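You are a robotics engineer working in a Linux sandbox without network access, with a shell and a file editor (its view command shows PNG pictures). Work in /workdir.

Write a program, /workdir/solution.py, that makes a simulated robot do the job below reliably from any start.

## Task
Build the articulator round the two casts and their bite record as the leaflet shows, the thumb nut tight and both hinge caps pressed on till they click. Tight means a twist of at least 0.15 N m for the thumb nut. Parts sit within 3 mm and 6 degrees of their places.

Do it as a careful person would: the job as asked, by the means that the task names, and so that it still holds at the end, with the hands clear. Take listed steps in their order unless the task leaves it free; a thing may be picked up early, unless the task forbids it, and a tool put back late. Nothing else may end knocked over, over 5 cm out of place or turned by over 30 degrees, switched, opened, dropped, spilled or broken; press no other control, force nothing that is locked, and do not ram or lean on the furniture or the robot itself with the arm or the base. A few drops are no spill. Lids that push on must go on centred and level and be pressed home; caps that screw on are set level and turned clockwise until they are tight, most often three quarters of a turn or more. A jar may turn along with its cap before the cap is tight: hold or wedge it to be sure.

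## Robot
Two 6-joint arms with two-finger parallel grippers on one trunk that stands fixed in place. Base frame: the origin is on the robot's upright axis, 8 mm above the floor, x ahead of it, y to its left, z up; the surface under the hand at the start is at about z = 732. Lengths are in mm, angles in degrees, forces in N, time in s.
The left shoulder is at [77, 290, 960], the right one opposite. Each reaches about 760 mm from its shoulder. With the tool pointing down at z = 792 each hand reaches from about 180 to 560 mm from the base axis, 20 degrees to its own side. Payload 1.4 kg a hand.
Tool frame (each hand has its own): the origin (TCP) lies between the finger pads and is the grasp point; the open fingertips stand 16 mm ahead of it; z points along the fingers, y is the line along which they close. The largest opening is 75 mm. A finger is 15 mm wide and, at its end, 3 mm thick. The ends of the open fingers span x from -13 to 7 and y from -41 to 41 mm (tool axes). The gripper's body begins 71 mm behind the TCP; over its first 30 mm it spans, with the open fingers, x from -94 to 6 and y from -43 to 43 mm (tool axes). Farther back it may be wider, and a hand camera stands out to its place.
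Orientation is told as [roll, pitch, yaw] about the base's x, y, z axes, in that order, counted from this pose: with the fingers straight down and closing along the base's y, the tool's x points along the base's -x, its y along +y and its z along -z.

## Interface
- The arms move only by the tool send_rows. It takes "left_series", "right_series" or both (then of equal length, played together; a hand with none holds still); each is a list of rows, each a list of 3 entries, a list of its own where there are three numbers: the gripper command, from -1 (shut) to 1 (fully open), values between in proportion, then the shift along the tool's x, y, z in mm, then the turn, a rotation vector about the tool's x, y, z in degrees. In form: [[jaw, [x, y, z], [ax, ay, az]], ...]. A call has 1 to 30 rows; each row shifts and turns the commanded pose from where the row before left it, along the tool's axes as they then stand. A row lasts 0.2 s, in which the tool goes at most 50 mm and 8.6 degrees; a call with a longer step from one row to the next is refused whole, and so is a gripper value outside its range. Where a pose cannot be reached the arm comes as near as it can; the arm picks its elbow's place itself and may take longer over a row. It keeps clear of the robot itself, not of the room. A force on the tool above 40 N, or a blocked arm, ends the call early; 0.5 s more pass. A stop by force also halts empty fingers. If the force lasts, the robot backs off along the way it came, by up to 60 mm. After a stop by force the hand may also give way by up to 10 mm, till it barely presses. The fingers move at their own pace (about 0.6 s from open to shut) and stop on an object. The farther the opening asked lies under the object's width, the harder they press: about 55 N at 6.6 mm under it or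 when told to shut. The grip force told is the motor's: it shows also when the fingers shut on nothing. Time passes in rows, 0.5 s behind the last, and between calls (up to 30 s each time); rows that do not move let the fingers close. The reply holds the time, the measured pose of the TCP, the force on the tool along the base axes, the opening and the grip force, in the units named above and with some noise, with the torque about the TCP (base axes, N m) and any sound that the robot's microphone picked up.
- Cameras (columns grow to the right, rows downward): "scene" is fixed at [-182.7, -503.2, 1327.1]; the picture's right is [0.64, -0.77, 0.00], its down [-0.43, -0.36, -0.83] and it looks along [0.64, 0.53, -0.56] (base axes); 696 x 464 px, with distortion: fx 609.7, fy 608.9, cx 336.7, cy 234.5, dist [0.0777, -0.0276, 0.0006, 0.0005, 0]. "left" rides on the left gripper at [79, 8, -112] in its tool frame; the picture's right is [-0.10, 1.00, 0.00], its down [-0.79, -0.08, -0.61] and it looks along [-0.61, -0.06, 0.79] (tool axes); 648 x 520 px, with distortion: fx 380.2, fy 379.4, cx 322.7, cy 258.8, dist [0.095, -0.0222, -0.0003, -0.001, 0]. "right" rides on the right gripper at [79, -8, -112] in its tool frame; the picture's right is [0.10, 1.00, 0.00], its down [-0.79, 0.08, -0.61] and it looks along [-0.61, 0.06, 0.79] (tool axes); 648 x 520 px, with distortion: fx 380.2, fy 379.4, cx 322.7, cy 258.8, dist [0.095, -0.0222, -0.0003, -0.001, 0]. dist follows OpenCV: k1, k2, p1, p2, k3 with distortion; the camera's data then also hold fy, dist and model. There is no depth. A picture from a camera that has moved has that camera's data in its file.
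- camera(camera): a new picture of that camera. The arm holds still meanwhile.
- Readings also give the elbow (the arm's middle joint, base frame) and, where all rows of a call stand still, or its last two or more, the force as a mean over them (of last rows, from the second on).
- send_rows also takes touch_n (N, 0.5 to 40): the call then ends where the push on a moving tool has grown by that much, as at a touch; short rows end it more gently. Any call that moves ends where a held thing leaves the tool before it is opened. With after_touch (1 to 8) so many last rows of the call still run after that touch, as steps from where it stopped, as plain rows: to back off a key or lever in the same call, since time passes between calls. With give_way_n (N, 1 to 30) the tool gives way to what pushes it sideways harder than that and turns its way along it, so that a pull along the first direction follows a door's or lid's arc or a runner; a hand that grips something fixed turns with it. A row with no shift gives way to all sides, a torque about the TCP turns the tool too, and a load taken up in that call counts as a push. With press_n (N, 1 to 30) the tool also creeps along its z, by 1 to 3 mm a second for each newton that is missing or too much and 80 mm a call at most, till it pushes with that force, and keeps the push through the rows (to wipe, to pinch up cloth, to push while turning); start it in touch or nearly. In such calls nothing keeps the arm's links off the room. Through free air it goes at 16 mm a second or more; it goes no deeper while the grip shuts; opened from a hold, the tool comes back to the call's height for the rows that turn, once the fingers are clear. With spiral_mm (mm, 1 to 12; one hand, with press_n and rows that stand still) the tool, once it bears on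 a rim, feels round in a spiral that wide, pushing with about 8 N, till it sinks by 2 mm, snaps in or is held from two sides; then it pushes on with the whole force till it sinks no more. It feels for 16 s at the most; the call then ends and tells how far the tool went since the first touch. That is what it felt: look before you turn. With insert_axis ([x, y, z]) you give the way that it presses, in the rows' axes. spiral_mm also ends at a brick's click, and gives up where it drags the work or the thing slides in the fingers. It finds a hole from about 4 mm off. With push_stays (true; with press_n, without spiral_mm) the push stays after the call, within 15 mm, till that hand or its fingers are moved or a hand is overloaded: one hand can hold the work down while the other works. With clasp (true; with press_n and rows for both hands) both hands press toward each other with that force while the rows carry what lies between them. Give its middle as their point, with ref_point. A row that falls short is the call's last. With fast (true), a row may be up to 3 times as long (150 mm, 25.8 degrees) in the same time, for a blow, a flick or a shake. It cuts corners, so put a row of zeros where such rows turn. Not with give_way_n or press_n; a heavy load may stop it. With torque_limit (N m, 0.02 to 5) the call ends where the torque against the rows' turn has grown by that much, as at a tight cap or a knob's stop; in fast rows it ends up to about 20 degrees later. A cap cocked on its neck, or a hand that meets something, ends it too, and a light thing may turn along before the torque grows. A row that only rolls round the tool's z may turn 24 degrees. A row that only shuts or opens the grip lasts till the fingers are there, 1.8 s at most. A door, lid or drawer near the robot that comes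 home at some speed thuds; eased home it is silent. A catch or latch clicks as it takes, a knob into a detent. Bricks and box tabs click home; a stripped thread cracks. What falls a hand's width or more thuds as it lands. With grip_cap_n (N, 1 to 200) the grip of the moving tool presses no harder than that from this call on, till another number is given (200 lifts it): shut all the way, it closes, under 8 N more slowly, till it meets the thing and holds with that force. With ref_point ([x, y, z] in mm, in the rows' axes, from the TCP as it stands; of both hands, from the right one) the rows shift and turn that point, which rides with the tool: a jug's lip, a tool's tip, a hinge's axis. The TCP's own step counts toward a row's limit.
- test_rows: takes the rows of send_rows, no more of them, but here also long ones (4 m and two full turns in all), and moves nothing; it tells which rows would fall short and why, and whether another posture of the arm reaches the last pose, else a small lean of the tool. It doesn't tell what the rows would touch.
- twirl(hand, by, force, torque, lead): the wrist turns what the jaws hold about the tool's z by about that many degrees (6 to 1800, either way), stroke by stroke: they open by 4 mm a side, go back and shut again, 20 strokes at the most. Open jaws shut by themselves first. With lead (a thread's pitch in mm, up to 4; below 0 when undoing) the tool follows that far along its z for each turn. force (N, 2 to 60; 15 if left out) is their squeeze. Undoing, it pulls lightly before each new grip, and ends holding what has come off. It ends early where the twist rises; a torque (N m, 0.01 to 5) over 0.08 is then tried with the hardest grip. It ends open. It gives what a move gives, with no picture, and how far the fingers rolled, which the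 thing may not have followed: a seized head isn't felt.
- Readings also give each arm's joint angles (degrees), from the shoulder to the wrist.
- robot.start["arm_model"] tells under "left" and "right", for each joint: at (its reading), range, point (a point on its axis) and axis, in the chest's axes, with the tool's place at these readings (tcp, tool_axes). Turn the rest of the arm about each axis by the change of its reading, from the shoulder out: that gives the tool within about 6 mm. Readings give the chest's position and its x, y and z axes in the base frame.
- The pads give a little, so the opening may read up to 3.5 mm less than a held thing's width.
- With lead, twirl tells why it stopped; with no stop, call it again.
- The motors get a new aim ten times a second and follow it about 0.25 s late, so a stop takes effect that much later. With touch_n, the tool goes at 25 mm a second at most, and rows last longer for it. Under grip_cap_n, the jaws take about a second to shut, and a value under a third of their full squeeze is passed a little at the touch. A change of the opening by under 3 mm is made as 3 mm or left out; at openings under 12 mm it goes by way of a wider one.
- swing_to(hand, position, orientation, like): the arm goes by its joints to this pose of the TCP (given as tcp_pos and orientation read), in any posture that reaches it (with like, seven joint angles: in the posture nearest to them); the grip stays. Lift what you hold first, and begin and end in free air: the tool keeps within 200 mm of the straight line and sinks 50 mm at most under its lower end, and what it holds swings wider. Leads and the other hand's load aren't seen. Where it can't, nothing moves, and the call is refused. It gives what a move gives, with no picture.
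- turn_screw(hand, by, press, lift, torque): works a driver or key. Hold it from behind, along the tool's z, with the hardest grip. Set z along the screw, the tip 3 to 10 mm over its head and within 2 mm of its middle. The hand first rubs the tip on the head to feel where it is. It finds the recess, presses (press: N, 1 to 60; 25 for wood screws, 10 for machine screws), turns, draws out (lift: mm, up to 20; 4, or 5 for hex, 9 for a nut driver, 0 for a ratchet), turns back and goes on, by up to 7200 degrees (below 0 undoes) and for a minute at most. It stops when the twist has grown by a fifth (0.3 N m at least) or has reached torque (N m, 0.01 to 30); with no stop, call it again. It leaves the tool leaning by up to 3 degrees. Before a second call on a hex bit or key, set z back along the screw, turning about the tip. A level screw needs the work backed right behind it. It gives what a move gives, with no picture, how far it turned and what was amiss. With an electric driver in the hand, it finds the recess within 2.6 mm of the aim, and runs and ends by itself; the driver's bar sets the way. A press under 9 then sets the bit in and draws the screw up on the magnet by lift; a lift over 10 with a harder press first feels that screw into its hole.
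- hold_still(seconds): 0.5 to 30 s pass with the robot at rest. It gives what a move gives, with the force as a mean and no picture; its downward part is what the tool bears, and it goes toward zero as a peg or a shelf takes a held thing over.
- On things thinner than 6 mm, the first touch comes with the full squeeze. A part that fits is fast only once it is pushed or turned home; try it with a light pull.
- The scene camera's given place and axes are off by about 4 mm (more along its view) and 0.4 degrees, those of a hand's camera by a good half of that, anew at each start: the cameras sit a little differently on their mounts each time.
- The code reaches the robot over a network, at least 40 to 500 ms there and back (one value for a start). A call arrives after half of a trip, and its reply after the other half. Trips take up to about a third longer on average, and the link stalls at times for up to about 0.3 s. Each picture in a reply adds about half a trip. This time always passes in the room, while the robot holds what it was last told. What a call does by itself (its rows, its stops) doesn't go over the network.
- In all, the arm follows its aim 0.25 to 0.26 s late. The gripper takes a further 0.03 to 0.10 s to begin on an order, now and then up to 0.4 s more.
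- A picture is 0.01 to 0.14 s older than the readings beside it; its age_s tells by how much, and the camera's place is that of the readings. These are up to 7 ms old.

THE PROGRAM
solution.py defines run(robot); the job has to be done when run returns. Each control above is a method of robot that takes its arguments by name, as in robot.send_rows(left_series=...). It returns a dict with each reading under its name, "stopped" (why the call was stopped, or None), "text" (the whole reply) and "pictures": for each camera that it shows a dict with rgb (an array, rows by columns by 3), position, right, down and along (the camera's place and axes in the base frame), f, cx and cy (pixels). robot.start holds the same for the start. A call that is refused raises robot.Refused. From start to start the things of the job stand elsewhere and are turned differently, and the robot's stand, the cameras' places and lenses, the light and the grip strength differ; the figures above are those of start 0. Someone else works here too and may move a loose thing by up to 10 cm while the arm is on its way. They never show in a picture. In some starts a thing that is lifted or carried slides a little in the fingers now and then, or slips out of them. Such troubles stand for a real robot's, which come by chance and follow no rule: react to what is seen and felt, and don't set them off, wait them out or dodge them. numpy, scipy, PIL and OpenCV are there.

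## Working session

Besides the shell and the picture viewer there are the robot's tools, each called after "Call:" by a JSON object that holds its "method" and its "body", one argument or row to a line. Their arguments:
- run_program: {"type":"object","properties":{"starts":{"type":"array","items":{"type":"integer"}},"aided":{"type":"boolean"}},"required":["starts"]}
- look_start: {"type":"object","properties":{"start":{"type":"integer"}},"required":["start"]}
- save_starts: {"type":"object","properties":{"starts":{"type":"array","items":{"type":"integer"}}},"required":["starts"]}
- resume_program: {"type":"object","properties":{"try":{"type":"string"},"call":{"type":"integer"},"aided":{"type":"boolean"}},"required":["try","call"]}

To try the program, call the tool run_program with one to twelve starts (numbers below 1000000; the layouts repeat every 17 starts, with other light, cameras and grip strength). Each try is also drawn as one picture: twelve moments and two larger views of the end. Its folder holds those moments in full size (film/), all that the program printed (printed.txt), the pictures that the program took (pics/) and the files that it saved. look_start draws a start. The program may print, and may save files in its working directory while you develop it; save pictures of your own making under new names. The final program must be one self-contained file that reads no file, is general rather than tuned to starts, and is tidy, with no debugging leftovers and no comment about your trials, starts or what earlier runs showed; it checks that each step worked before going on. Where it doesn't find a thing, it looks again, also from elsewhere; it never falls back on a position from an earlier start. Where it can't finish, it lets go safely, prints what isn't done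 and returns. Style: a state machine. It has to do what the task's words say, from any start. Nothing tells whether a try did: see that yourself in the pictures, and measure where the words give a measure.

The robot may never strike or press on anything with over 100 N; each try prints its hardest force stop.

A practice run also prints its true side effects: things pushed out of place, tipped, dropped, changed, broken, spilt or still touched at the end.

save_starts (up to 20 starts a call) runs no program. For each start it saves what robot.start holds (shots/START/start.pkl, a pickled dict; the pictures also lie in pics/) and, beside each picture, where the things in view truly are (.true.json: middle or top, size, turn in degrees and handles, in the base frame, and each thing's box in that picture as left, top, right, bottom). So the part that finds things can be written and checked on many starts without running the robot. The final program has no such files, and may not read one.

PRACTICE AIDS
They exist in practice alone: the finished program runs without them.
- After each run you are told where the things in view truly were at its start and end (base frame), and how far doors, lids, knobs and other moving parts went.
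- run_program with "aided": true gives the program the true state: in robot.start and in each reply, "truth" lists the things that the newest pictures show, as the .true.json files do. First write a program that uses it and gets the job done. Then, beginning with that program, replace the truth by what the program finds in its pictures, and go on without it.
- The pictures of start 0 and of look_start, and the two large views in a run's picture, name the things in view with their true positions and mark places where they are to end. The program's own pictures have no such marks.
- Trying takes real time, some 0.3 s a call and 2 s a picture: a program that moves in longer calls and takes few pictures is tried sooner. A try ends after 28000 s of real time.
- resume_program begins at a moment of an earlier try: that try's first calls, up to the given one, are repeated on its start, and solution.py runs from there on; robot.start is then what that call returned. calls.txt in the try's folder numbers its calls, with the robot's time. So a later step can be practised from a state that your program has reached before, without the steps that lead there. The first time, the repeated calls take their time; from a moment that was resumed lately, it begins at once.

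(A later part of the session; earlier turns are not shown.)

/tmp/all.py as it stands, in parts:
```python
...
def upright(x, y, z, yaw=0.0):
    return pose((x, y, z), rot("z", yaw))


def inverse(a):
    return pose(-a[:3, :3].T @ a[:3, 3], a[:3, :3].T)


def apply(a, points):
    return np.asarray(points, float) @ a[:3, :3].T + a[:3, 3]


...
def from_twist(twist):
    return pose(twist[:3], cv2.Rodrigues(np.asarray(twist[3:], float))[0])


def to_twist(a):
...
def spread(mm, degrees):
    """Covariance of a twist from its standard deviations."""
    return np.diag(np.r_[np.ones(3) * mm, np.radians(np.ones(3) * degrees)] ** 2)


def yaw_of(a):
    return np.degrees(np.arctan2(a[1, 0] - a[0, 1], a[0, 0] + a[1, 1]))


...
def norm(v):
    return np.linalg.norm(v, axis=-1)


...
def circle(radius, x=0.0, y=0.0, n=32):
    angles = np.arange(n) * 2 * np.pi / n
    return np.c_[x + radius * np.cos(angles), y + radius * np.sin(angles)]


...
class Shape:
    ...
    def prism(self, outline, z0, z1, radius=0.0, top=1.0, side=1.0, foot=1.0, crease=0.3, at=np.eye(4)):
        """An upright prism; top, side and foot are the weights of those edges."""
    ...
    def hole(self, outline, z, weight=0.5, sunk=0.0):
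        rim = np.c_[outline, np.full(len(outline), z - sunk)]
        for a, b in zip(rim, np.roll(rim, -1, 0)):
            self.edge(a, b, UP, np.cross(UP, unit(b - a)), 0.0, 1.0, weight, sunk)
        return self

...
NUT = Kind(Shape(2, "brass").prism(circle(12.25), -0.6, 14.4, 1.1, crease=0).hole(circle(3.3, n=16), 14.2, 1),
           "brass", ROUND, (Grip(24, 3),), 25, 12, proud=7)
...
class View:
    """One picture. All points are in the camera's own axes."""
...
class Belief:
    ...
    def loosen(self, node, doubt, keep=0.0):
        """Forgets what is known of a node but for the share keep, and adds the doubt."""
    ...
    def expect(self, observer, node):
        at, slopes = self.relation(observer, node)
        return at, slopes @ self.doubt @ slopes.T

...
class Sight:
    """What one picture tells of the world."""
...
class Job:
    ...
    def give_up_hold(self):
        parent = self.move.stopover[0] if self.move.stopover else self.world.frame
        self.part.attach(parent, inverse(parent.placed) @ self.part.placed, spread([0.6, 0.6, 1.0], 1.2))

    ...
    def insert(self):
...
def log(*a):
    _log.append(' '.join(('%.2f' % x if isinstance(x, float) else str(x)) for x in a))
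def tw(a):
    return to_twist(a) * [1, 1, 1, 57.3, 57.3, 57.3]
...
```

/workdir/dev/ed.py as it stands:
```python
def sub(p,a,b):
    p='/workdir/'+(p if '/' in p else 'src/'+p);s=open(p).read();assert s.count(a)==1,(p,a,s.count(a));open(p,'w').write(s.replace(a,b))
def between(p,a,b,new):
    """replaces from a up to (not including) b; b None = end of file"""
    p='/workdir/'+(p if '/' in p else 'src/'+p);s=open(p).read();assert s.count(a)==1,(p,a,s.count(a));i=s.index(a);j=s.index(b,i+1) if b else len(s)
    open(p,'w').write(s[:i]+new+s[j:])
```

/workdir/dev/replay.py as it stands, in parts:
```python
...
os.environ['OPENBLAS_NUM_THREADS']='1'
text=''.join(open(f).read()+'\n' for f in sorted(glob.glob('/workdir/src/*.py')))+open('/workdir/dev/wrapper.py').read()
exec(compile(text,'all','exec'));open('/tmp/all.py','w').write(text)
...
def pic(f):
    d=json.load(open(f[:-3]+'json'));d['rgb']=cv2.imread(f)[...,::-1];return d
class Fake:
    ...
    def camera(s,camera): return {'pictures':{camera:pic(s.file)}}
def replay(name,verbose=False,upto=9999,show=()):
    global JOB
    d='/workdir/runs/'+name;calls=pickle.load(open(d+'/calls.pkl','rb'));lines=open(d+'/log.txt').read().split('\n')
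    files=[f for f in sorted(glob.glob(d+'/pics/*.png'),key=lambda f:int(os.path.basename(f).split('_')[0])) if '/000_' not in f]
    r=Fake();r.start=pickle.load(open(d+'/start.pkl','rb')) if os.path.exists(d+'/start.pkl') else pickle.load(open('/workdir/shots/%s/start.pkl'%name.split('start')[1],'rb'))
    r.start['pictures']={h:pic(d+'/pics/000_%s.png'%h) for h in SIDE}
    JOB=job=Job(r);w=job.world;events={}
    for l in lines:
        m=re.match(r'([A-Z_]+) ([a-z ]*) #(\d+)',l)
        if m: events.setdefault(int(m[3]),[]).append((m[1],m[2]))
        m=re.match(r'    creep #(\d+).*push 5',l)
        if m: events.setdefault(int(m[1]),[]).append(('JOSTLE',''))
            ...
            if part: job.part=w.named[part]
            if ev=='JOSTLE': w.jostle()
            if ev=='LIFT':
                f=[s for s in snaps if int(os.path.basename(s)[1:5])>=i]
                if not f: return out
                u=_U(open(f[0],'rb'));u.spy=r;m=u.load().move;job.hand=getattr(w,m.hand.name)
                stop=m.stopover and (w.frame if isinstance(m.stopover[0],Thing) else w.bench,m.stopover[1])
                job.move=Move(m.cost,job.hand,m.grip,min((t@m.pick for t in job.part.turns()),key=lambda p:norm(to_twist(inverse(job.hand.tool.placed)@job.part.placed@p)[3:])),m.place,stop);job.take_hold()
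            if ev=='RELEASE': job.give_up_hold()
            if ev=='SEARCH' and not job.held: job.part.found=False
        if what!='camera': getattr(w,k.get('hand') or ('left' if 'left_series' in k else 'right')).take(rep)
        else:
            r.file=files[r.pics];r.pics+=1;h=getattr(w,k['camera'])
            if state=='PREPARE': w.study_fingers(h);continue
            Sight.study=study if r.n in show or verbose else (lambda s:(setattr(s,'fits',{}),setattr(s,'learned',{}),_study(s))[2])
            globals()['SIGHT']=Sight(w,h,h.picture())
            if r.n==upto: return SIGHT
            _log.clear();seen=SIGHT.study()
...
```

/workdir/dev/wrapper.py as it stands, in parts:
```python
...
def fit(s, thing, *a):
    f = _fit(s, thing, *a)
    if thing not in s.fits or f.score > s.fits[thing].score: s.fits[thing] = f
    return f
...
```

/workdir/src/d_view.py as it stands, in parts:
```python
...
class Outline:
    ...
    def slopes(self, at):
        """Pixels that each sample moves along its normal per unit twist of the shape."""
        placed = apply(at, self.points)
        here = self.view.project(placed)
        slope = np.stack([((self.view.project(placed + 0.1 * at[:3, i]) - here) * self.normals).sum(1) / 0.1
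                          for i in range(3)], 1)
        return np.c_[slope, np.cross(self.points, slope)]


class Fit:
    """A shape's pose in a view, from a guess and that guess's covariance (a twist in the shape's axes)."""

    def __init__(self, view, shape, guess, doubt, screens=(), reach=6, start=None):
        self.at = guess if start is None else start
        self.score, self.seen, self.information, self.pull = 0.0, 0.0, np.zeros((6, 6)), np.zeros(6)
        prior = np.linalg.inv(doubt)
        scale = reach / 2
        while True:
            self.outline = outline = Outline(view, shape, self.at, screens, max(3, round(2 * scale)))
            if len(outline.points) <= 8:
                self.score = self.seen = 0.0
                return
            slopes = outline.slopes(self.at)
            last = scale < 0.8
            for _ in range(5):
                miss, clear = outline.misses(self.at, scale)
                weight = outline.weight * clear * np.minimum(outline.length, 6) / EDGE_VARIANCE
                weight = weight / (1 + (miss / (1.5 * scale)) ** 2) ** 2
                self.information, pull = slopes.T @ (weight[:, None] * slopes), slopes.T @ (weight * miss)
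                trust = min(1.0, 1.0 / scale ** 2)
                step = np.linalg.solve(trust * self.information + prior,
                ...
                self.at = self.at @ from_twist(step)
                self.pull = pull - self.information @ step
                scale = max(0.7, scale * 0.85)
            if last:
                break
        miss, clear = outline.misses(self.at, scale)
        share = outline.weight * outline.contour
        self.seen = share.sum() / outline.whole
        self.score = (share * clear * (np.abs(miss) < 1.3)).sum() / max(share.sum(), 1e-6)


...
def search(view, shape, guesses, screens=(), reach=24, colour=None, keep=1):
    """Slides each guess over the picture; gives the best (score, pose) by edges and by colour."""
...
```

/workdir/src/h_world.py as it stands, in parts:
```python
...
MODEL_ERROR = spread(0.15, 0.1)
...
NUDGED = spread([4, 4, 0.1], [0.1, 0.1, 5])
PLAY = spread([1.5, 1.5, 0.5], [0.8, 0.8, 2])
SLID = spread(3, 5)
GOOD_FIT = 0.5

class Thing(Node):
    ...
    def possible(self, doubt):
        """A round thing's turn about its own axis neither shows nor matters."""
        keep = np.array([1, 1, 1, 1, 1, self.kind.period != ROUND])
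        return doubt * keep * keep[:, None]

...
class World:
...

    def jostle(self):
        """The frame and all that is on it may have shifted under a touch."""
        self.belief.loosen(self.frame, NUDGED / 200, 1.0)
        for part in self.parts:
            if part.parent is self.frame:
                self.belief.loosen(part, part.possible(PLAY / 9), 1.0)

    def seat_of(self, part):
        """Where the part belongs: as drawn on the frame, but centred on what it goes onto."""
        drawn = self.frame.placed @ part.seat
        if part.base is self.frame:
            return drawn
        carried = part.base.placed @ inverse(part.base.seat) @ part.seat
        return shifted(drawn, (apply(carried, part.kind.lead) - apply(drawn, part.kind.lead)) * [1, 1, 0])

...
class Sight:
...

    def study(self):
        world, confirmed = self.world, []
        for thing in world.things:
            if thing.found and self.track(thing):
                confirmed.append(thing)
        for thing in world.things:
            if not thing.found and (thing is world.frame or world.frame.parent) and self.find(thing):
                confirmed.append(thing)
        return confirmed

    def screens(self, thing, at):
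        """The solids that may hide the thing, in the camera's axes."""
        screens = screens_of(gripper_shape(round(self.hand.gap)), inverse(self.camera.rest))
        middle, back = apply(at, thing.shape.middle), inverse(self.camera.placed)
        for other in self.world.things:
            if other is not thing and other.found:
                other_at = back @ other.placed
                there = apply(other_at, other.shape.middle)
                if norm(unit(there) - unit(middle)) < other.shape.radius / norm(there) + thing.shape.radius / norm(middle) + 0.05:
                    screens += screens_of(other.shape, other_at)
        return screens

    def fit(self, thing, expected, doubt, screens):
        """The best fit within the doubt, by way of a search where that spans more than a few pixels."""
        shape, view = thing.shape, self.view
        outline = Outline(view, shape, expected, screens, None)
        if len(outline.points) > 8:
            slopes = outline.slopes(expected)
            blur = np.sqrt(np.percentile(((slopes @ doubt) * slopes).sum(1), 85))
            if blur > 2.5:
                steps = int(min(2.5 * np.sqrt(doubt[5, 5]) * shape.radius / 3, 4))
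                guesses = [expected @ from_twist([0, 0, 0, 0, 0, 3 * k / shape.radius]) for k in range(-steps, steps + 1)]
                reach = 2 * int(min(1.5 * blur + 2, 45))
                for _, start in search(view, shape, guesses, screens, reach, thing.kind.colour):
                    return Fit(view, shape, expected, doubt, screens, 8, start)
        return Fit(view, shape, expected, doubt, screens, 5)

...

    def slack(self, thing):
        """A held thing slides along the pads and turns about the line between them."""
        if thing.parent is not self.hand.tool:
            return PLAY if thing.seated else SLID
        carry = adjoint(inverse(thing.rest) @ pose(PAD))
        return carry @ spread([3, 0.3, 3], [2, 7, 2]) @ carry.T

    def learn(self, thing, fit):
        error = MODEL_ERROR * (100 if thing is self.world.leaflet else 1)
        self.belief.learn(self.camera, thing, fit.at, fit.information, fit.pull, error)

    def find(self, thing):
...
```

View /workdir/runs/015_start4/v0049.jpg

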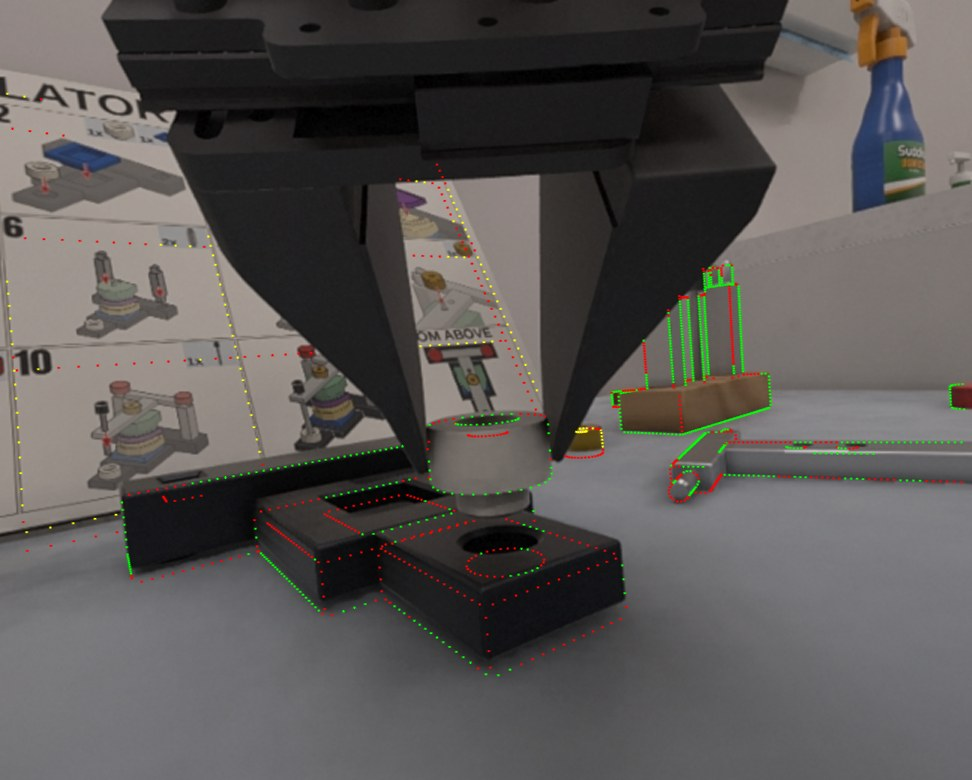

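```bash
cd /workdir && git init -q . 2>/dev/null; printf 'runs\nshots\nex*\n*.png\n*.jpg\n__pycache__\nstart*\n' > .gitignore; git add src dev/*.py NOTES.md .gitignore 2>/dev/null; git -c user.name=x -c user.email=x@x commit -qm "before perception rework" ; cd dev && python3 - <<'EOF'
from ed import *
between('h_world.py','    def study(self):','    def screens(','''    def study(self):
        """Learns from the surest fits first, so that they guide the others."""
        world = self.world
        fits = {thing: self.fit(thing) for thing in world.things if thing.found and self.in_view(thing)}
        order = sorted(fits, key=lambda thing: -fits[thing].score * min(fits[thing].support, 40) ** 0.25)
        confirmed = [thing for thing in order if fits[thing].seen > 0.15 and self.track(thing)]
        for thing in world.things:
            if not thing.found and (thing is world.frame or world.frame.parent) and self.find(thing):
                confirmed.append(thing)
        return confirmed

    def in_view(self, thing):
        middle = apply(inverse(self.camera.placed), thing.middle)
        return middle[2] > 30 and norm(middle[:2]) - thing.shape.radius < middle[2]

''')
between('h_world.py','    def fit(self, thing, expected','    def slack(','''    def fit(self, thing, slack=None):
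        """The best fit within the doubt, by way of a search where that spans more than a few pixels."""
        shape, view = thing.shape, self.view
        expected, doubt = self.belief.expect(self.camera, thing)
        doubt = MODEL_ERROR + (doubt if slack is None else 3 * doubt + slack)
        screens = self.screens(thing, expected)
        fits = [Fit(view, shape, expected, doubt, screens, 5)]
        if fits[0].seen > 0.15 and fits[0].score < 0.93:
            blur, guesses = fits[0].outline.variants(expected, doubt)
            if blur > 2:
                starts = search(view, shape, guesses, screens, 2 * int(min(1.5 * blur + 2, 45)), thing.kind.colour, 2)
                fits += [Fit(view, shape, expected, doubt, screens, 6, start) for _, start in starts]
        return max(fits, key=lambda fit: fit.merit)

    def track(self, thing):
        fit = self.fit(thing)
        if fit.seen < 0.2:
            return False
        loose = thing.parent is self.world.bench
        if fit.seen > 0.35 and (fit.score < 0.8 or thing.parent is self.hand.tool):
            slack = thing.possible(NUDGED if loose else self.slack(thing))
            moved = self.fit(thing, slack)
            if moved.merit > fit.merit + 0.08 and moved.score > GOOD_FIT + 0.05 and moved.seen > 0.3:
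                self.belief.loosen(thing, slack, 1.0)
                fit = moved
        if fit.score > GOOD_FIT:
            self.learn(thing, fit)
            return True
        if loose and fit.seen > 0.5 and fit.score < 0.3 and thing is not self.world.leaflet:
            thing.found = False
        return False

''')
sub('d_view.py','''        return np.c_[slope, np.cross(self.points, slope)]
''','''        return np.c_[slope, np.cross(self.points, slope)]

    def variants(self, at, doubt):
        """The pixels that the doubt spans, and poses within it that change the outline's form, not just its place."""
        root = np.linalg.cholesky(doubt)
        slopes = self.slopes(at) @ root
        warps = slopes - self.normals @ np.linalg.lstsq(self.normals, slopes, rcond=None)[0]
        _, sizes, modes = np.linalg.svd(warps / np.sqrt(len(warps)), full_matrices=False)
        counts = np.minimum(1.3 * sizes[:3], (4, 2, 1)).astype(int)
        steps = np.array(list(itertools.product(*(np.arange(-n, n + 1) * 2 / size for n, size in zip(counts, sizes)))))
        return np.percentile(norm(slopes), 85), [at @ from_twist(root @ (step @ modes[:3])) for step in steps[norm(steps) < 2.7]]
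''')
sub('d_view.py','''        self.score, self.seen, self.information, self.pull = 0.0, 0.0, np.zeros((6, 6)), np.zeros(6)
''','''        self.score = self.seen = self.support = self.merit = 0.0
        self.information, self.pull = np.zeros((6, 6)), np.zeros(6)
''')
sub('d_view.py','''                self.score = self.seen = 0.0
                return
''','''                return
''')
sub('d_view.py','''        self.score = (share * clear * (np.abs(miss) < 1.3)).sum() / max(share.sum(), 1e-6)
''','''        self.support = (share * clear * (np.abs(miss) < 1.3)).sum()
        self.score = self.support / max(share.sum(), 1e-6)
        stray = to_twist(inverse(guess) @ self.at)
        self.merit = np.average(clear / (1 + (miss / 1.3) ** 4), weights=outline.weight) - 0.002 * min(stray @ prior @ stray, 50)
''')
sub('dev/wrapper.py','''    if thing not in s.fits or f.score > s.fits[thing].score: s.fits[thing] = f''','''    if not a: s.fits[thing] = f''')
EOF
cd .. && time python3 dev/replay.py runs/015_start*
```

```text
held 126 mean [-0.04 -0.21  0.15 -0.14 -0.48] rms [0.64 0.58 0.86 0.4  2.03] unconfirmed 0
seated 494 mean [-0.2  -0.13  0.54 -0.05  0.47] rms [0.55 0.46 0.73 0.54 0.63] unconfirmed 5
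015_start0 61 incisal table True True [ 0.2  0.  -0.2  0.  -3.2]
015_start0 445 thumb nut True True [ 1.2 -0.6 -2.1  0.  -1. ]
015_start1 327 left post True True [ 0.4 -0.  -2.2  0.4 -0.4]
015_start3 269 right post True True [-0.9 -1.4  1.5  0.   0.4]
015_start3 313 arm True True [-0.9 -2.1 -1.2 -0.4  0.3]
015_start3 421 upper cast False True [-1.6 -1.1  1.6 -0.5  0.3]
015_start3 424 lower cast False True [-2.   0.4  1.5 -0.2  1.5]
015_start3 424 right post False True [-2.4  0.1  1.5 -0.4 -0.3]
015_start4 49 incisal table True True [-0.6  0.8  1.   0.  -2.3]
015_start5 337 thumb nut True True [-0.9 -1.  -1.8  0.  -6.5]
015_start5 351 arm False True [-0.6 -0.3  1.5 -0.9  2.3]bash: git: command not found

real	2m16.849s
user	3m58.720s
sys	0m0.797s
```

```bash
cd /workdir && rm -f .gitignore; mkdir -p bak && cp -r src bak/src_a && cd dev && python3 - <<'EOF'
from ed import *
between('h_world.py','    def jostle(self):','    def seat_of(','''    def jostle(self, share=0.1):
        """The frame and all that is on it may have shifted under a touch, but seated parts tend to lie level."""
        self.belief.loosen(self.frame, NUDGED / 200, 1.0)
        for part in self.parts:
            if part.parent is self.frame:
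                self.belief.loosen(part, part.possible(share * PLAY), 1.0)
            if part.seated:
                self.belief.learn(self.frame, part, upright(*part.rest[:2, 3], part.seat[2, 3], yaw_of(part.rest)), LEVEL)

''')
sub('h_world.py','GOOD_FIT = 0.5','LEVEL = np.linalg.inv(spread([1e3, 1e3, 0.6], [0.9, 0.9, 1e3]))\nGOOD_FIT = 0.5')
sub('dev/replay.py',"            if ev=='RELEASE': job.give_up_hold()","            if ev=='RELEASE': job.give_up_hold()\n            if ev=='CHOOSE' and job.part and job.part.parent is w.frame and not job.move.stopover: job.part.seated=True")
EOF
cd .. && python3 dev/replay.py runs/015_start5 runs/015_start0 show=337,351,445,61 | grep -v surprise | cut -c1-200; python3 - <<'EOF'
import cv2,numpy as np
ims=[cv2.imread('/tmp/rp/v%04d.jpg'%n)[330:630,330:650] for n in (337,351,445,61)]
cv2.imwrite('/tmp/m.jpg',cv2.resize(np.vstack([np.hstack(ims[:2]),np.hstack(ims[2:])]),None,fx=1.7,fy=1.7,interpolation=cv2.INTER_CUBIC))
EOF
```

```text
  look #61 p20 l 0.3s ffra 82/70, itab 98/100, aarm 67/39, rcap 99/65
  look #337 p73 l 0.5s ffra 86/42, ssta 91/35, itab 90/24, ucas 88/60, lpos 80/58, rpos 79/57, aarm 72/69, tnut 92/87
      to target [-4.19 -1.03 30.51 -3.09  1.46 -0.03]
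  look #351 p75 l 0.6s ffra 79/33, ssta 94/26, ucas 86/60, lpos 84/57, rpos 79/57, aarm 79/62, tnut 86/87
      to target [ 1.17 -0.7  11.05 -1.95  0.36 -0.29]
  look #61 p20 l 0.2s ffra 82/55, itab 90/83, lcas 88/25, tnut 97/99
      to target [ 3.34 -1.04  7.48 -0.21 -0.8  -0.15]
  look #445 p79 l 0.9s ffra 76/36, itab 91/41, mpla 82/26, lcas 96/44, brec 95/38, ucas 91/49, lpos 88/86, rpos 68/32, aarm 69/74, tnut 66/83, lcap 99/100
      to target [ 4.2  -2.37 12.82 -0.23 -0.97  0.29]
held 50 mean [-0.06 -0.22 -0.07 -0.22 -1.16] rms [0.65 0.55 0.89 0.38 3.11] unconfirmed 0
seated 227 mean [-0.04 -0.13  0.36 -0.05  0.29] rms [0.35 0.42 0.55 0.52 0.39] unconfirmed 2
015_start5 337 thumb nut True True [-0.8 -1.  -1.5  0.  -6.6]
015_start0 61 incisal table True True [ 0.2  0.  -0.2  0.  -3.2]
015_start0 445 thumb nut True True [ 1.3 -0.5 -2.2  0.  -1. ]
```

View /tmp/m.jpg

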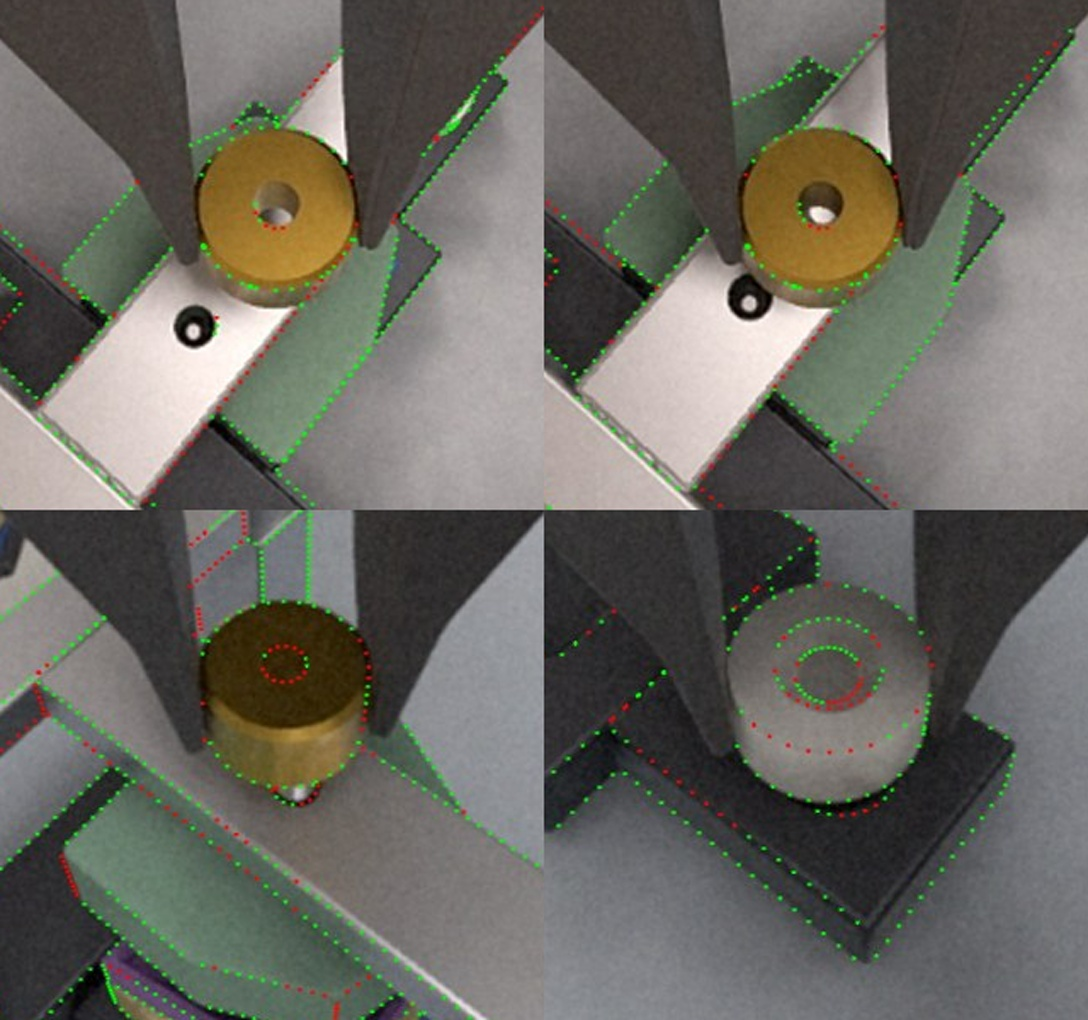

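```bash
cd /workdir && cat > dev/crop.py <<'EOF'
"""python3 dev/crop.py out.jpg cols scale x0,y0,x1,y1 run:call ... : crops of raw pictures (turned upright)"""
import sys,cv2,glob,os,pickle,numpy as np
out,cols,scale,box=sys.argv[1],int(sys.argv[2]),float(sys.argv[3]),list(map(int,sys.argv[4].split(',')))
ims=[]
for a in sys.argv[5:]:
    run,n=a.split(':');d='/workdir/runs/'+run;calls=pickle.load(open(d+'/calls.pkl','rb'))
    first=int(open(d+'/log.txt').readline().split('#')[1].split()[0])
    files=[f for f in sorted(glob.glob(d+'/pics/*.png'),key=lambda f:int(os.path.basename(f).split('_')[0])) if '/000_' not in f]
    total=sum(c[0]=='camera' for c in calls);k=sum(c[0]=='camera' for c in calls[:int(n)-first])-1
    im=cv2.imread(files[len(files)-total+k])[::-1,::-1][box[1]:box[3],box[0]:box[2]]
    im=cv2.resize((255*(im/255.)**.75).astype(np.uint8),None,fx=scale,fy=scale,interpolation=cv2.INTER_CUBIC);cv2.putText(im,a,(3,12),0,.4,(0,255,255));ims.append(im)
while len(ims)%cols: ims.append(0*ims[0])
cv2.imwrite(out,np.vstack([np.hstack(ims[i:i+cols]) for i in range(0,len(ims),cols)]))
EOF
for s in 0 2 3 5; do grep -A40 "GRIP thumb" runs/015_start$s/log.txt | grep "look #" | cut -c1-12 | tr '\n' ' '; echo; done
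```

```text
  look #425    look #430    look #434    look #437    look #445  
  look #380    look #386    look #390    look #392  
  look #387    look #393    look #397    look #401  
  look #323    look #332    look #337    look #340    look #351  
```

```bash
cd /workdir && python3 dev/crop.py /tmp/m.jpg 4 2.3 265,240,395,400 015_start0:425 015_start0:437 015_start2:380 015_start2:392 015_start3:387 015_start3:401 015_start5:323 019_start0:549
```

```text
(no output)
```

View /tmp/m.jpg

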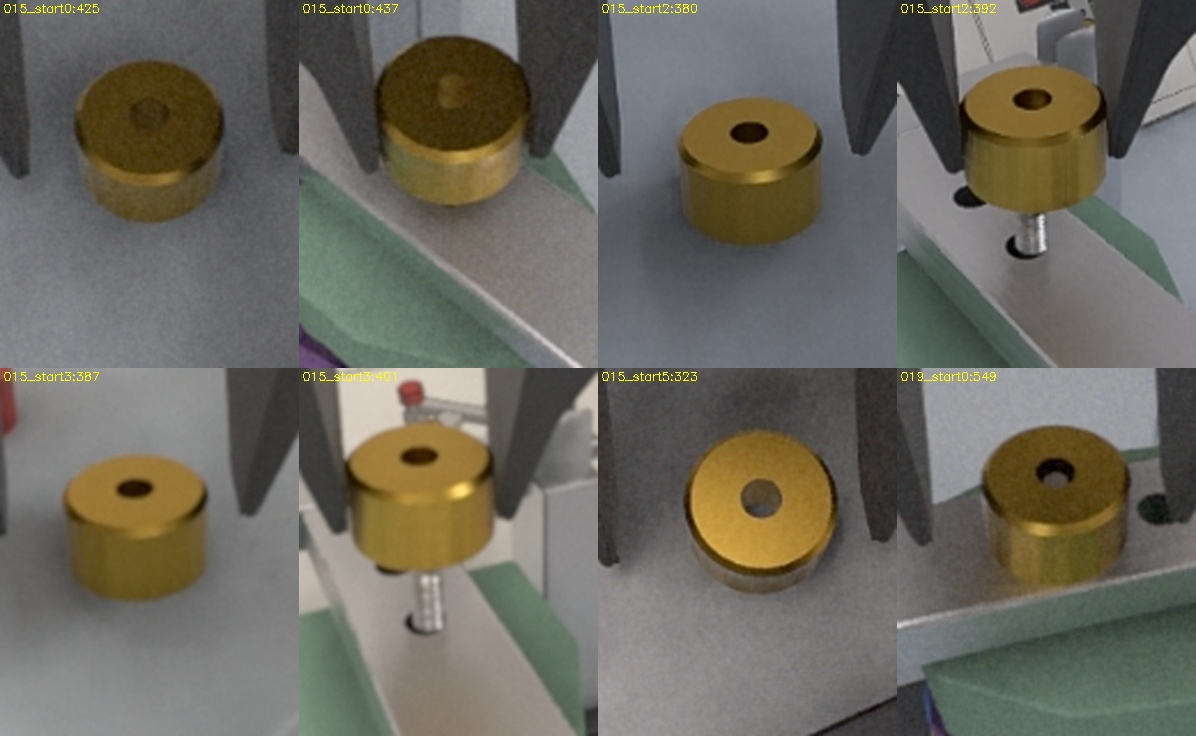

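```bash
cd /workdir && cat > dev/collect.py <<'EOF'
"""python3 dev/collect.py runs... : stores (picture file, thing, pose, screens) of all near fits in /tmp/fits.pkl"""
import sys;sys.path.insert(0,'/workdir/dev')
import replay as R
from replay import *
got=[]
_l=Sight.learn
def learn2(s,t,f):
    if f.at[2,3]<260 and f.seen>.5: got.append((s.world.robot.file,t.name,f.at,s.screens(t,f.at)))
    return _l(s,t,f)
Sight.learn=learn2
def one(n):
    got.clear();R.replay(n);return list(got)
import multiprocessing
cv2.setNumThreads(1)
pickle.dump(sum(multiprocessing.Pool(2).map(one,[a.rstrip('/').split('/')[-1] for a in sys.argv[1:]],1),[]),open('/tmp/fits.pkl','wb'))
EOF
python3 dev/collect.py runs/015_start{0,2,3,5}; cat > /tmp/t.py <<'EOF'
import sys;sys.path.insert(0,'/workdir/dev')
from replay import *
fits=[(View(pic(f)),at,sc) for f,n,at,sc in pickle.load(open('/tmp/fits.pkl','rb')) if n=='thumb nut'];print(len(fits))
def ev(shape):
    fs=[Fit(v,shape,at,spread(.7,1.5),sc,5) for v,at,sc in fits]
    return np.mean([f.merit for f in fs]).round(3),np.mean([f.score for f in fs]).round(3),np.mean([tw(inverse(at)@f.at) for f,(v,at,sc) in zip(fs,fits)],0),np.mean([norm(f.at[:3,3])-norm(at[:3,3]) for f,(v,at,sc) in zip(fs,fits)]).round(2)
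print(ev(NUT.shape))
for col in ('brass',None):
  for r,c,h in ((12,1.2,3),(12,1.5,3),(12,1.2,3.2),(12.15,1.4,3.1)):
    print(col,r,c,h,ev(Shape(2,col).prism(circle(r),0,14-c,crease=.3).hole(circle(r-c),14,.5).hole(circle(h,n=16),14,1)))
EOF
python3 /tmp/t.py
```

```text
64
(np.float64(0.876), np.float64(0.881), array([-0.06,  0.04,  0.02,  0.08,  0.31, -0.  ]), np.float64(-0.09))
brass 12 1.2 3 (np.float64(0.727), np.float64(0.741), array([-0.08,  0.06,  0.84, -0.49, -0.89,  0.01]), np.float64(-0.71))
brass 12 1.5 3 (np.float64(0.673), np.float64(0.677), array([-0.04,  0.03,  0.85, -0.43, -0.93,  0.02]), np.float64(-0.62))
brass 12 1.2 3.2 (np.float64(0.727), np.float64(0.743), array([-0.08,  0.06,  0.83, -0.48, -0.85,  0.01]), np.float64(-0.7))
brass 12.15 1.4 3.1 (np.float64(0.753), np.float64(0.767), array([-0.07,  0.09,  0.8 , -0.42, -0.73, -0.  ]), np.float64(-0.66))
None 12 1.2 3 (np.float64(0.803), np.float64(0.85), array([-0.13,  0.08,  0.85, -0.43, -0.78,  0.  ]), np.float64(-0.77))
None 12 1.5 3 (np.float64(0.746), np.float64(0.786), array([-0.1 ,  0.05,  0.85, -0.45, -0.84,  0.01]), np.float64(-0.69))
None 12 1.2 3.2 (np.float64(0.801), np.float64(0.849), array([-0.13,  0.1 ,  0.87, -0.49, -0.8 ,  0.  ]), np.float64(-0.78))
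None 12.15 1.4 3.1 (np.float64(0.833), np.float64(0.881), array([-0.12,  0.1 ,  0.84, -0.46, -0.75, -0.01]), np.float64(-0.73))
```

```bash
cd /workdir && cat > /tmp/t.py <<'EOF'
import sys;sys.path.insert(0,'/workdir/dev')
from replay import *
fits=[(View(pic(f)),at,sc) for f,n,at,sc in pickle.load(open('/tmp/fits.pkl','rb')) if n=='thumb nut'][::2];print(len(fits))
def ev(p,col=None):
    r,z0,z1,rt,zt,h=p;shape=Shape(2,col).prism(circle(r),z0,z1,crease=.3).hole(circle(rt),zt,.5).hole(circle(h,n=16),zt,1)
    fs=[Fit(v,shape,at,spread(.5,1.5),sc,5) for v,at,sc in fits]
    return np.mean([f.merit for f in fs]).round(4),np.mean([f.score for f in fs]).round(3),np.mean([tw(inverse(at)@f.at) for f,(v,at,sc) in zip(fs,fits)],0)
p=np.array([12.2,0,13.3,11,14.4,3.15]);b=ev(p)[0]
for step in (.25,.25,.12):
    for i in range(6):
        for s in (step,-step):
            q=p.copy();q[i]+=s;v=ev(q)[0]
            if v>b: p,b=q,v;break
    print(p,ev(p))
print(ev(p,'brass'))
EOF
time python3 /tmp/t.py
```

```text
32
[12.2  -0.25 13.3  11.25 14.4   3.15] (np.float64(0.894), np.float64(0.914), array([ 0.02, -0.02,  0.22, -0.32, -0.39, -0.01]))
[12.2   0.   13.3  11.25 14.4   3.15] (np.float64(0.895), np.float64(0.912), array([-0.04,  0.02,  0.25, -0.31, -0.37, -0.01]))
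[12.32  0.   13.3  11.37 14.4   3.15] (np.float64(0.9017), np.float64(0.911), array([ 0.02, -0.02,  0.12, -0.16, -0.18, -0.02]))
(np.float64(0.8194), np.float64(0.806), array([ 0.03, -0.02,  0.11, -0.22, -0.21, -0.02]))
real	0m9.795s
user	0m9.456s
sys	0m0.205s
```

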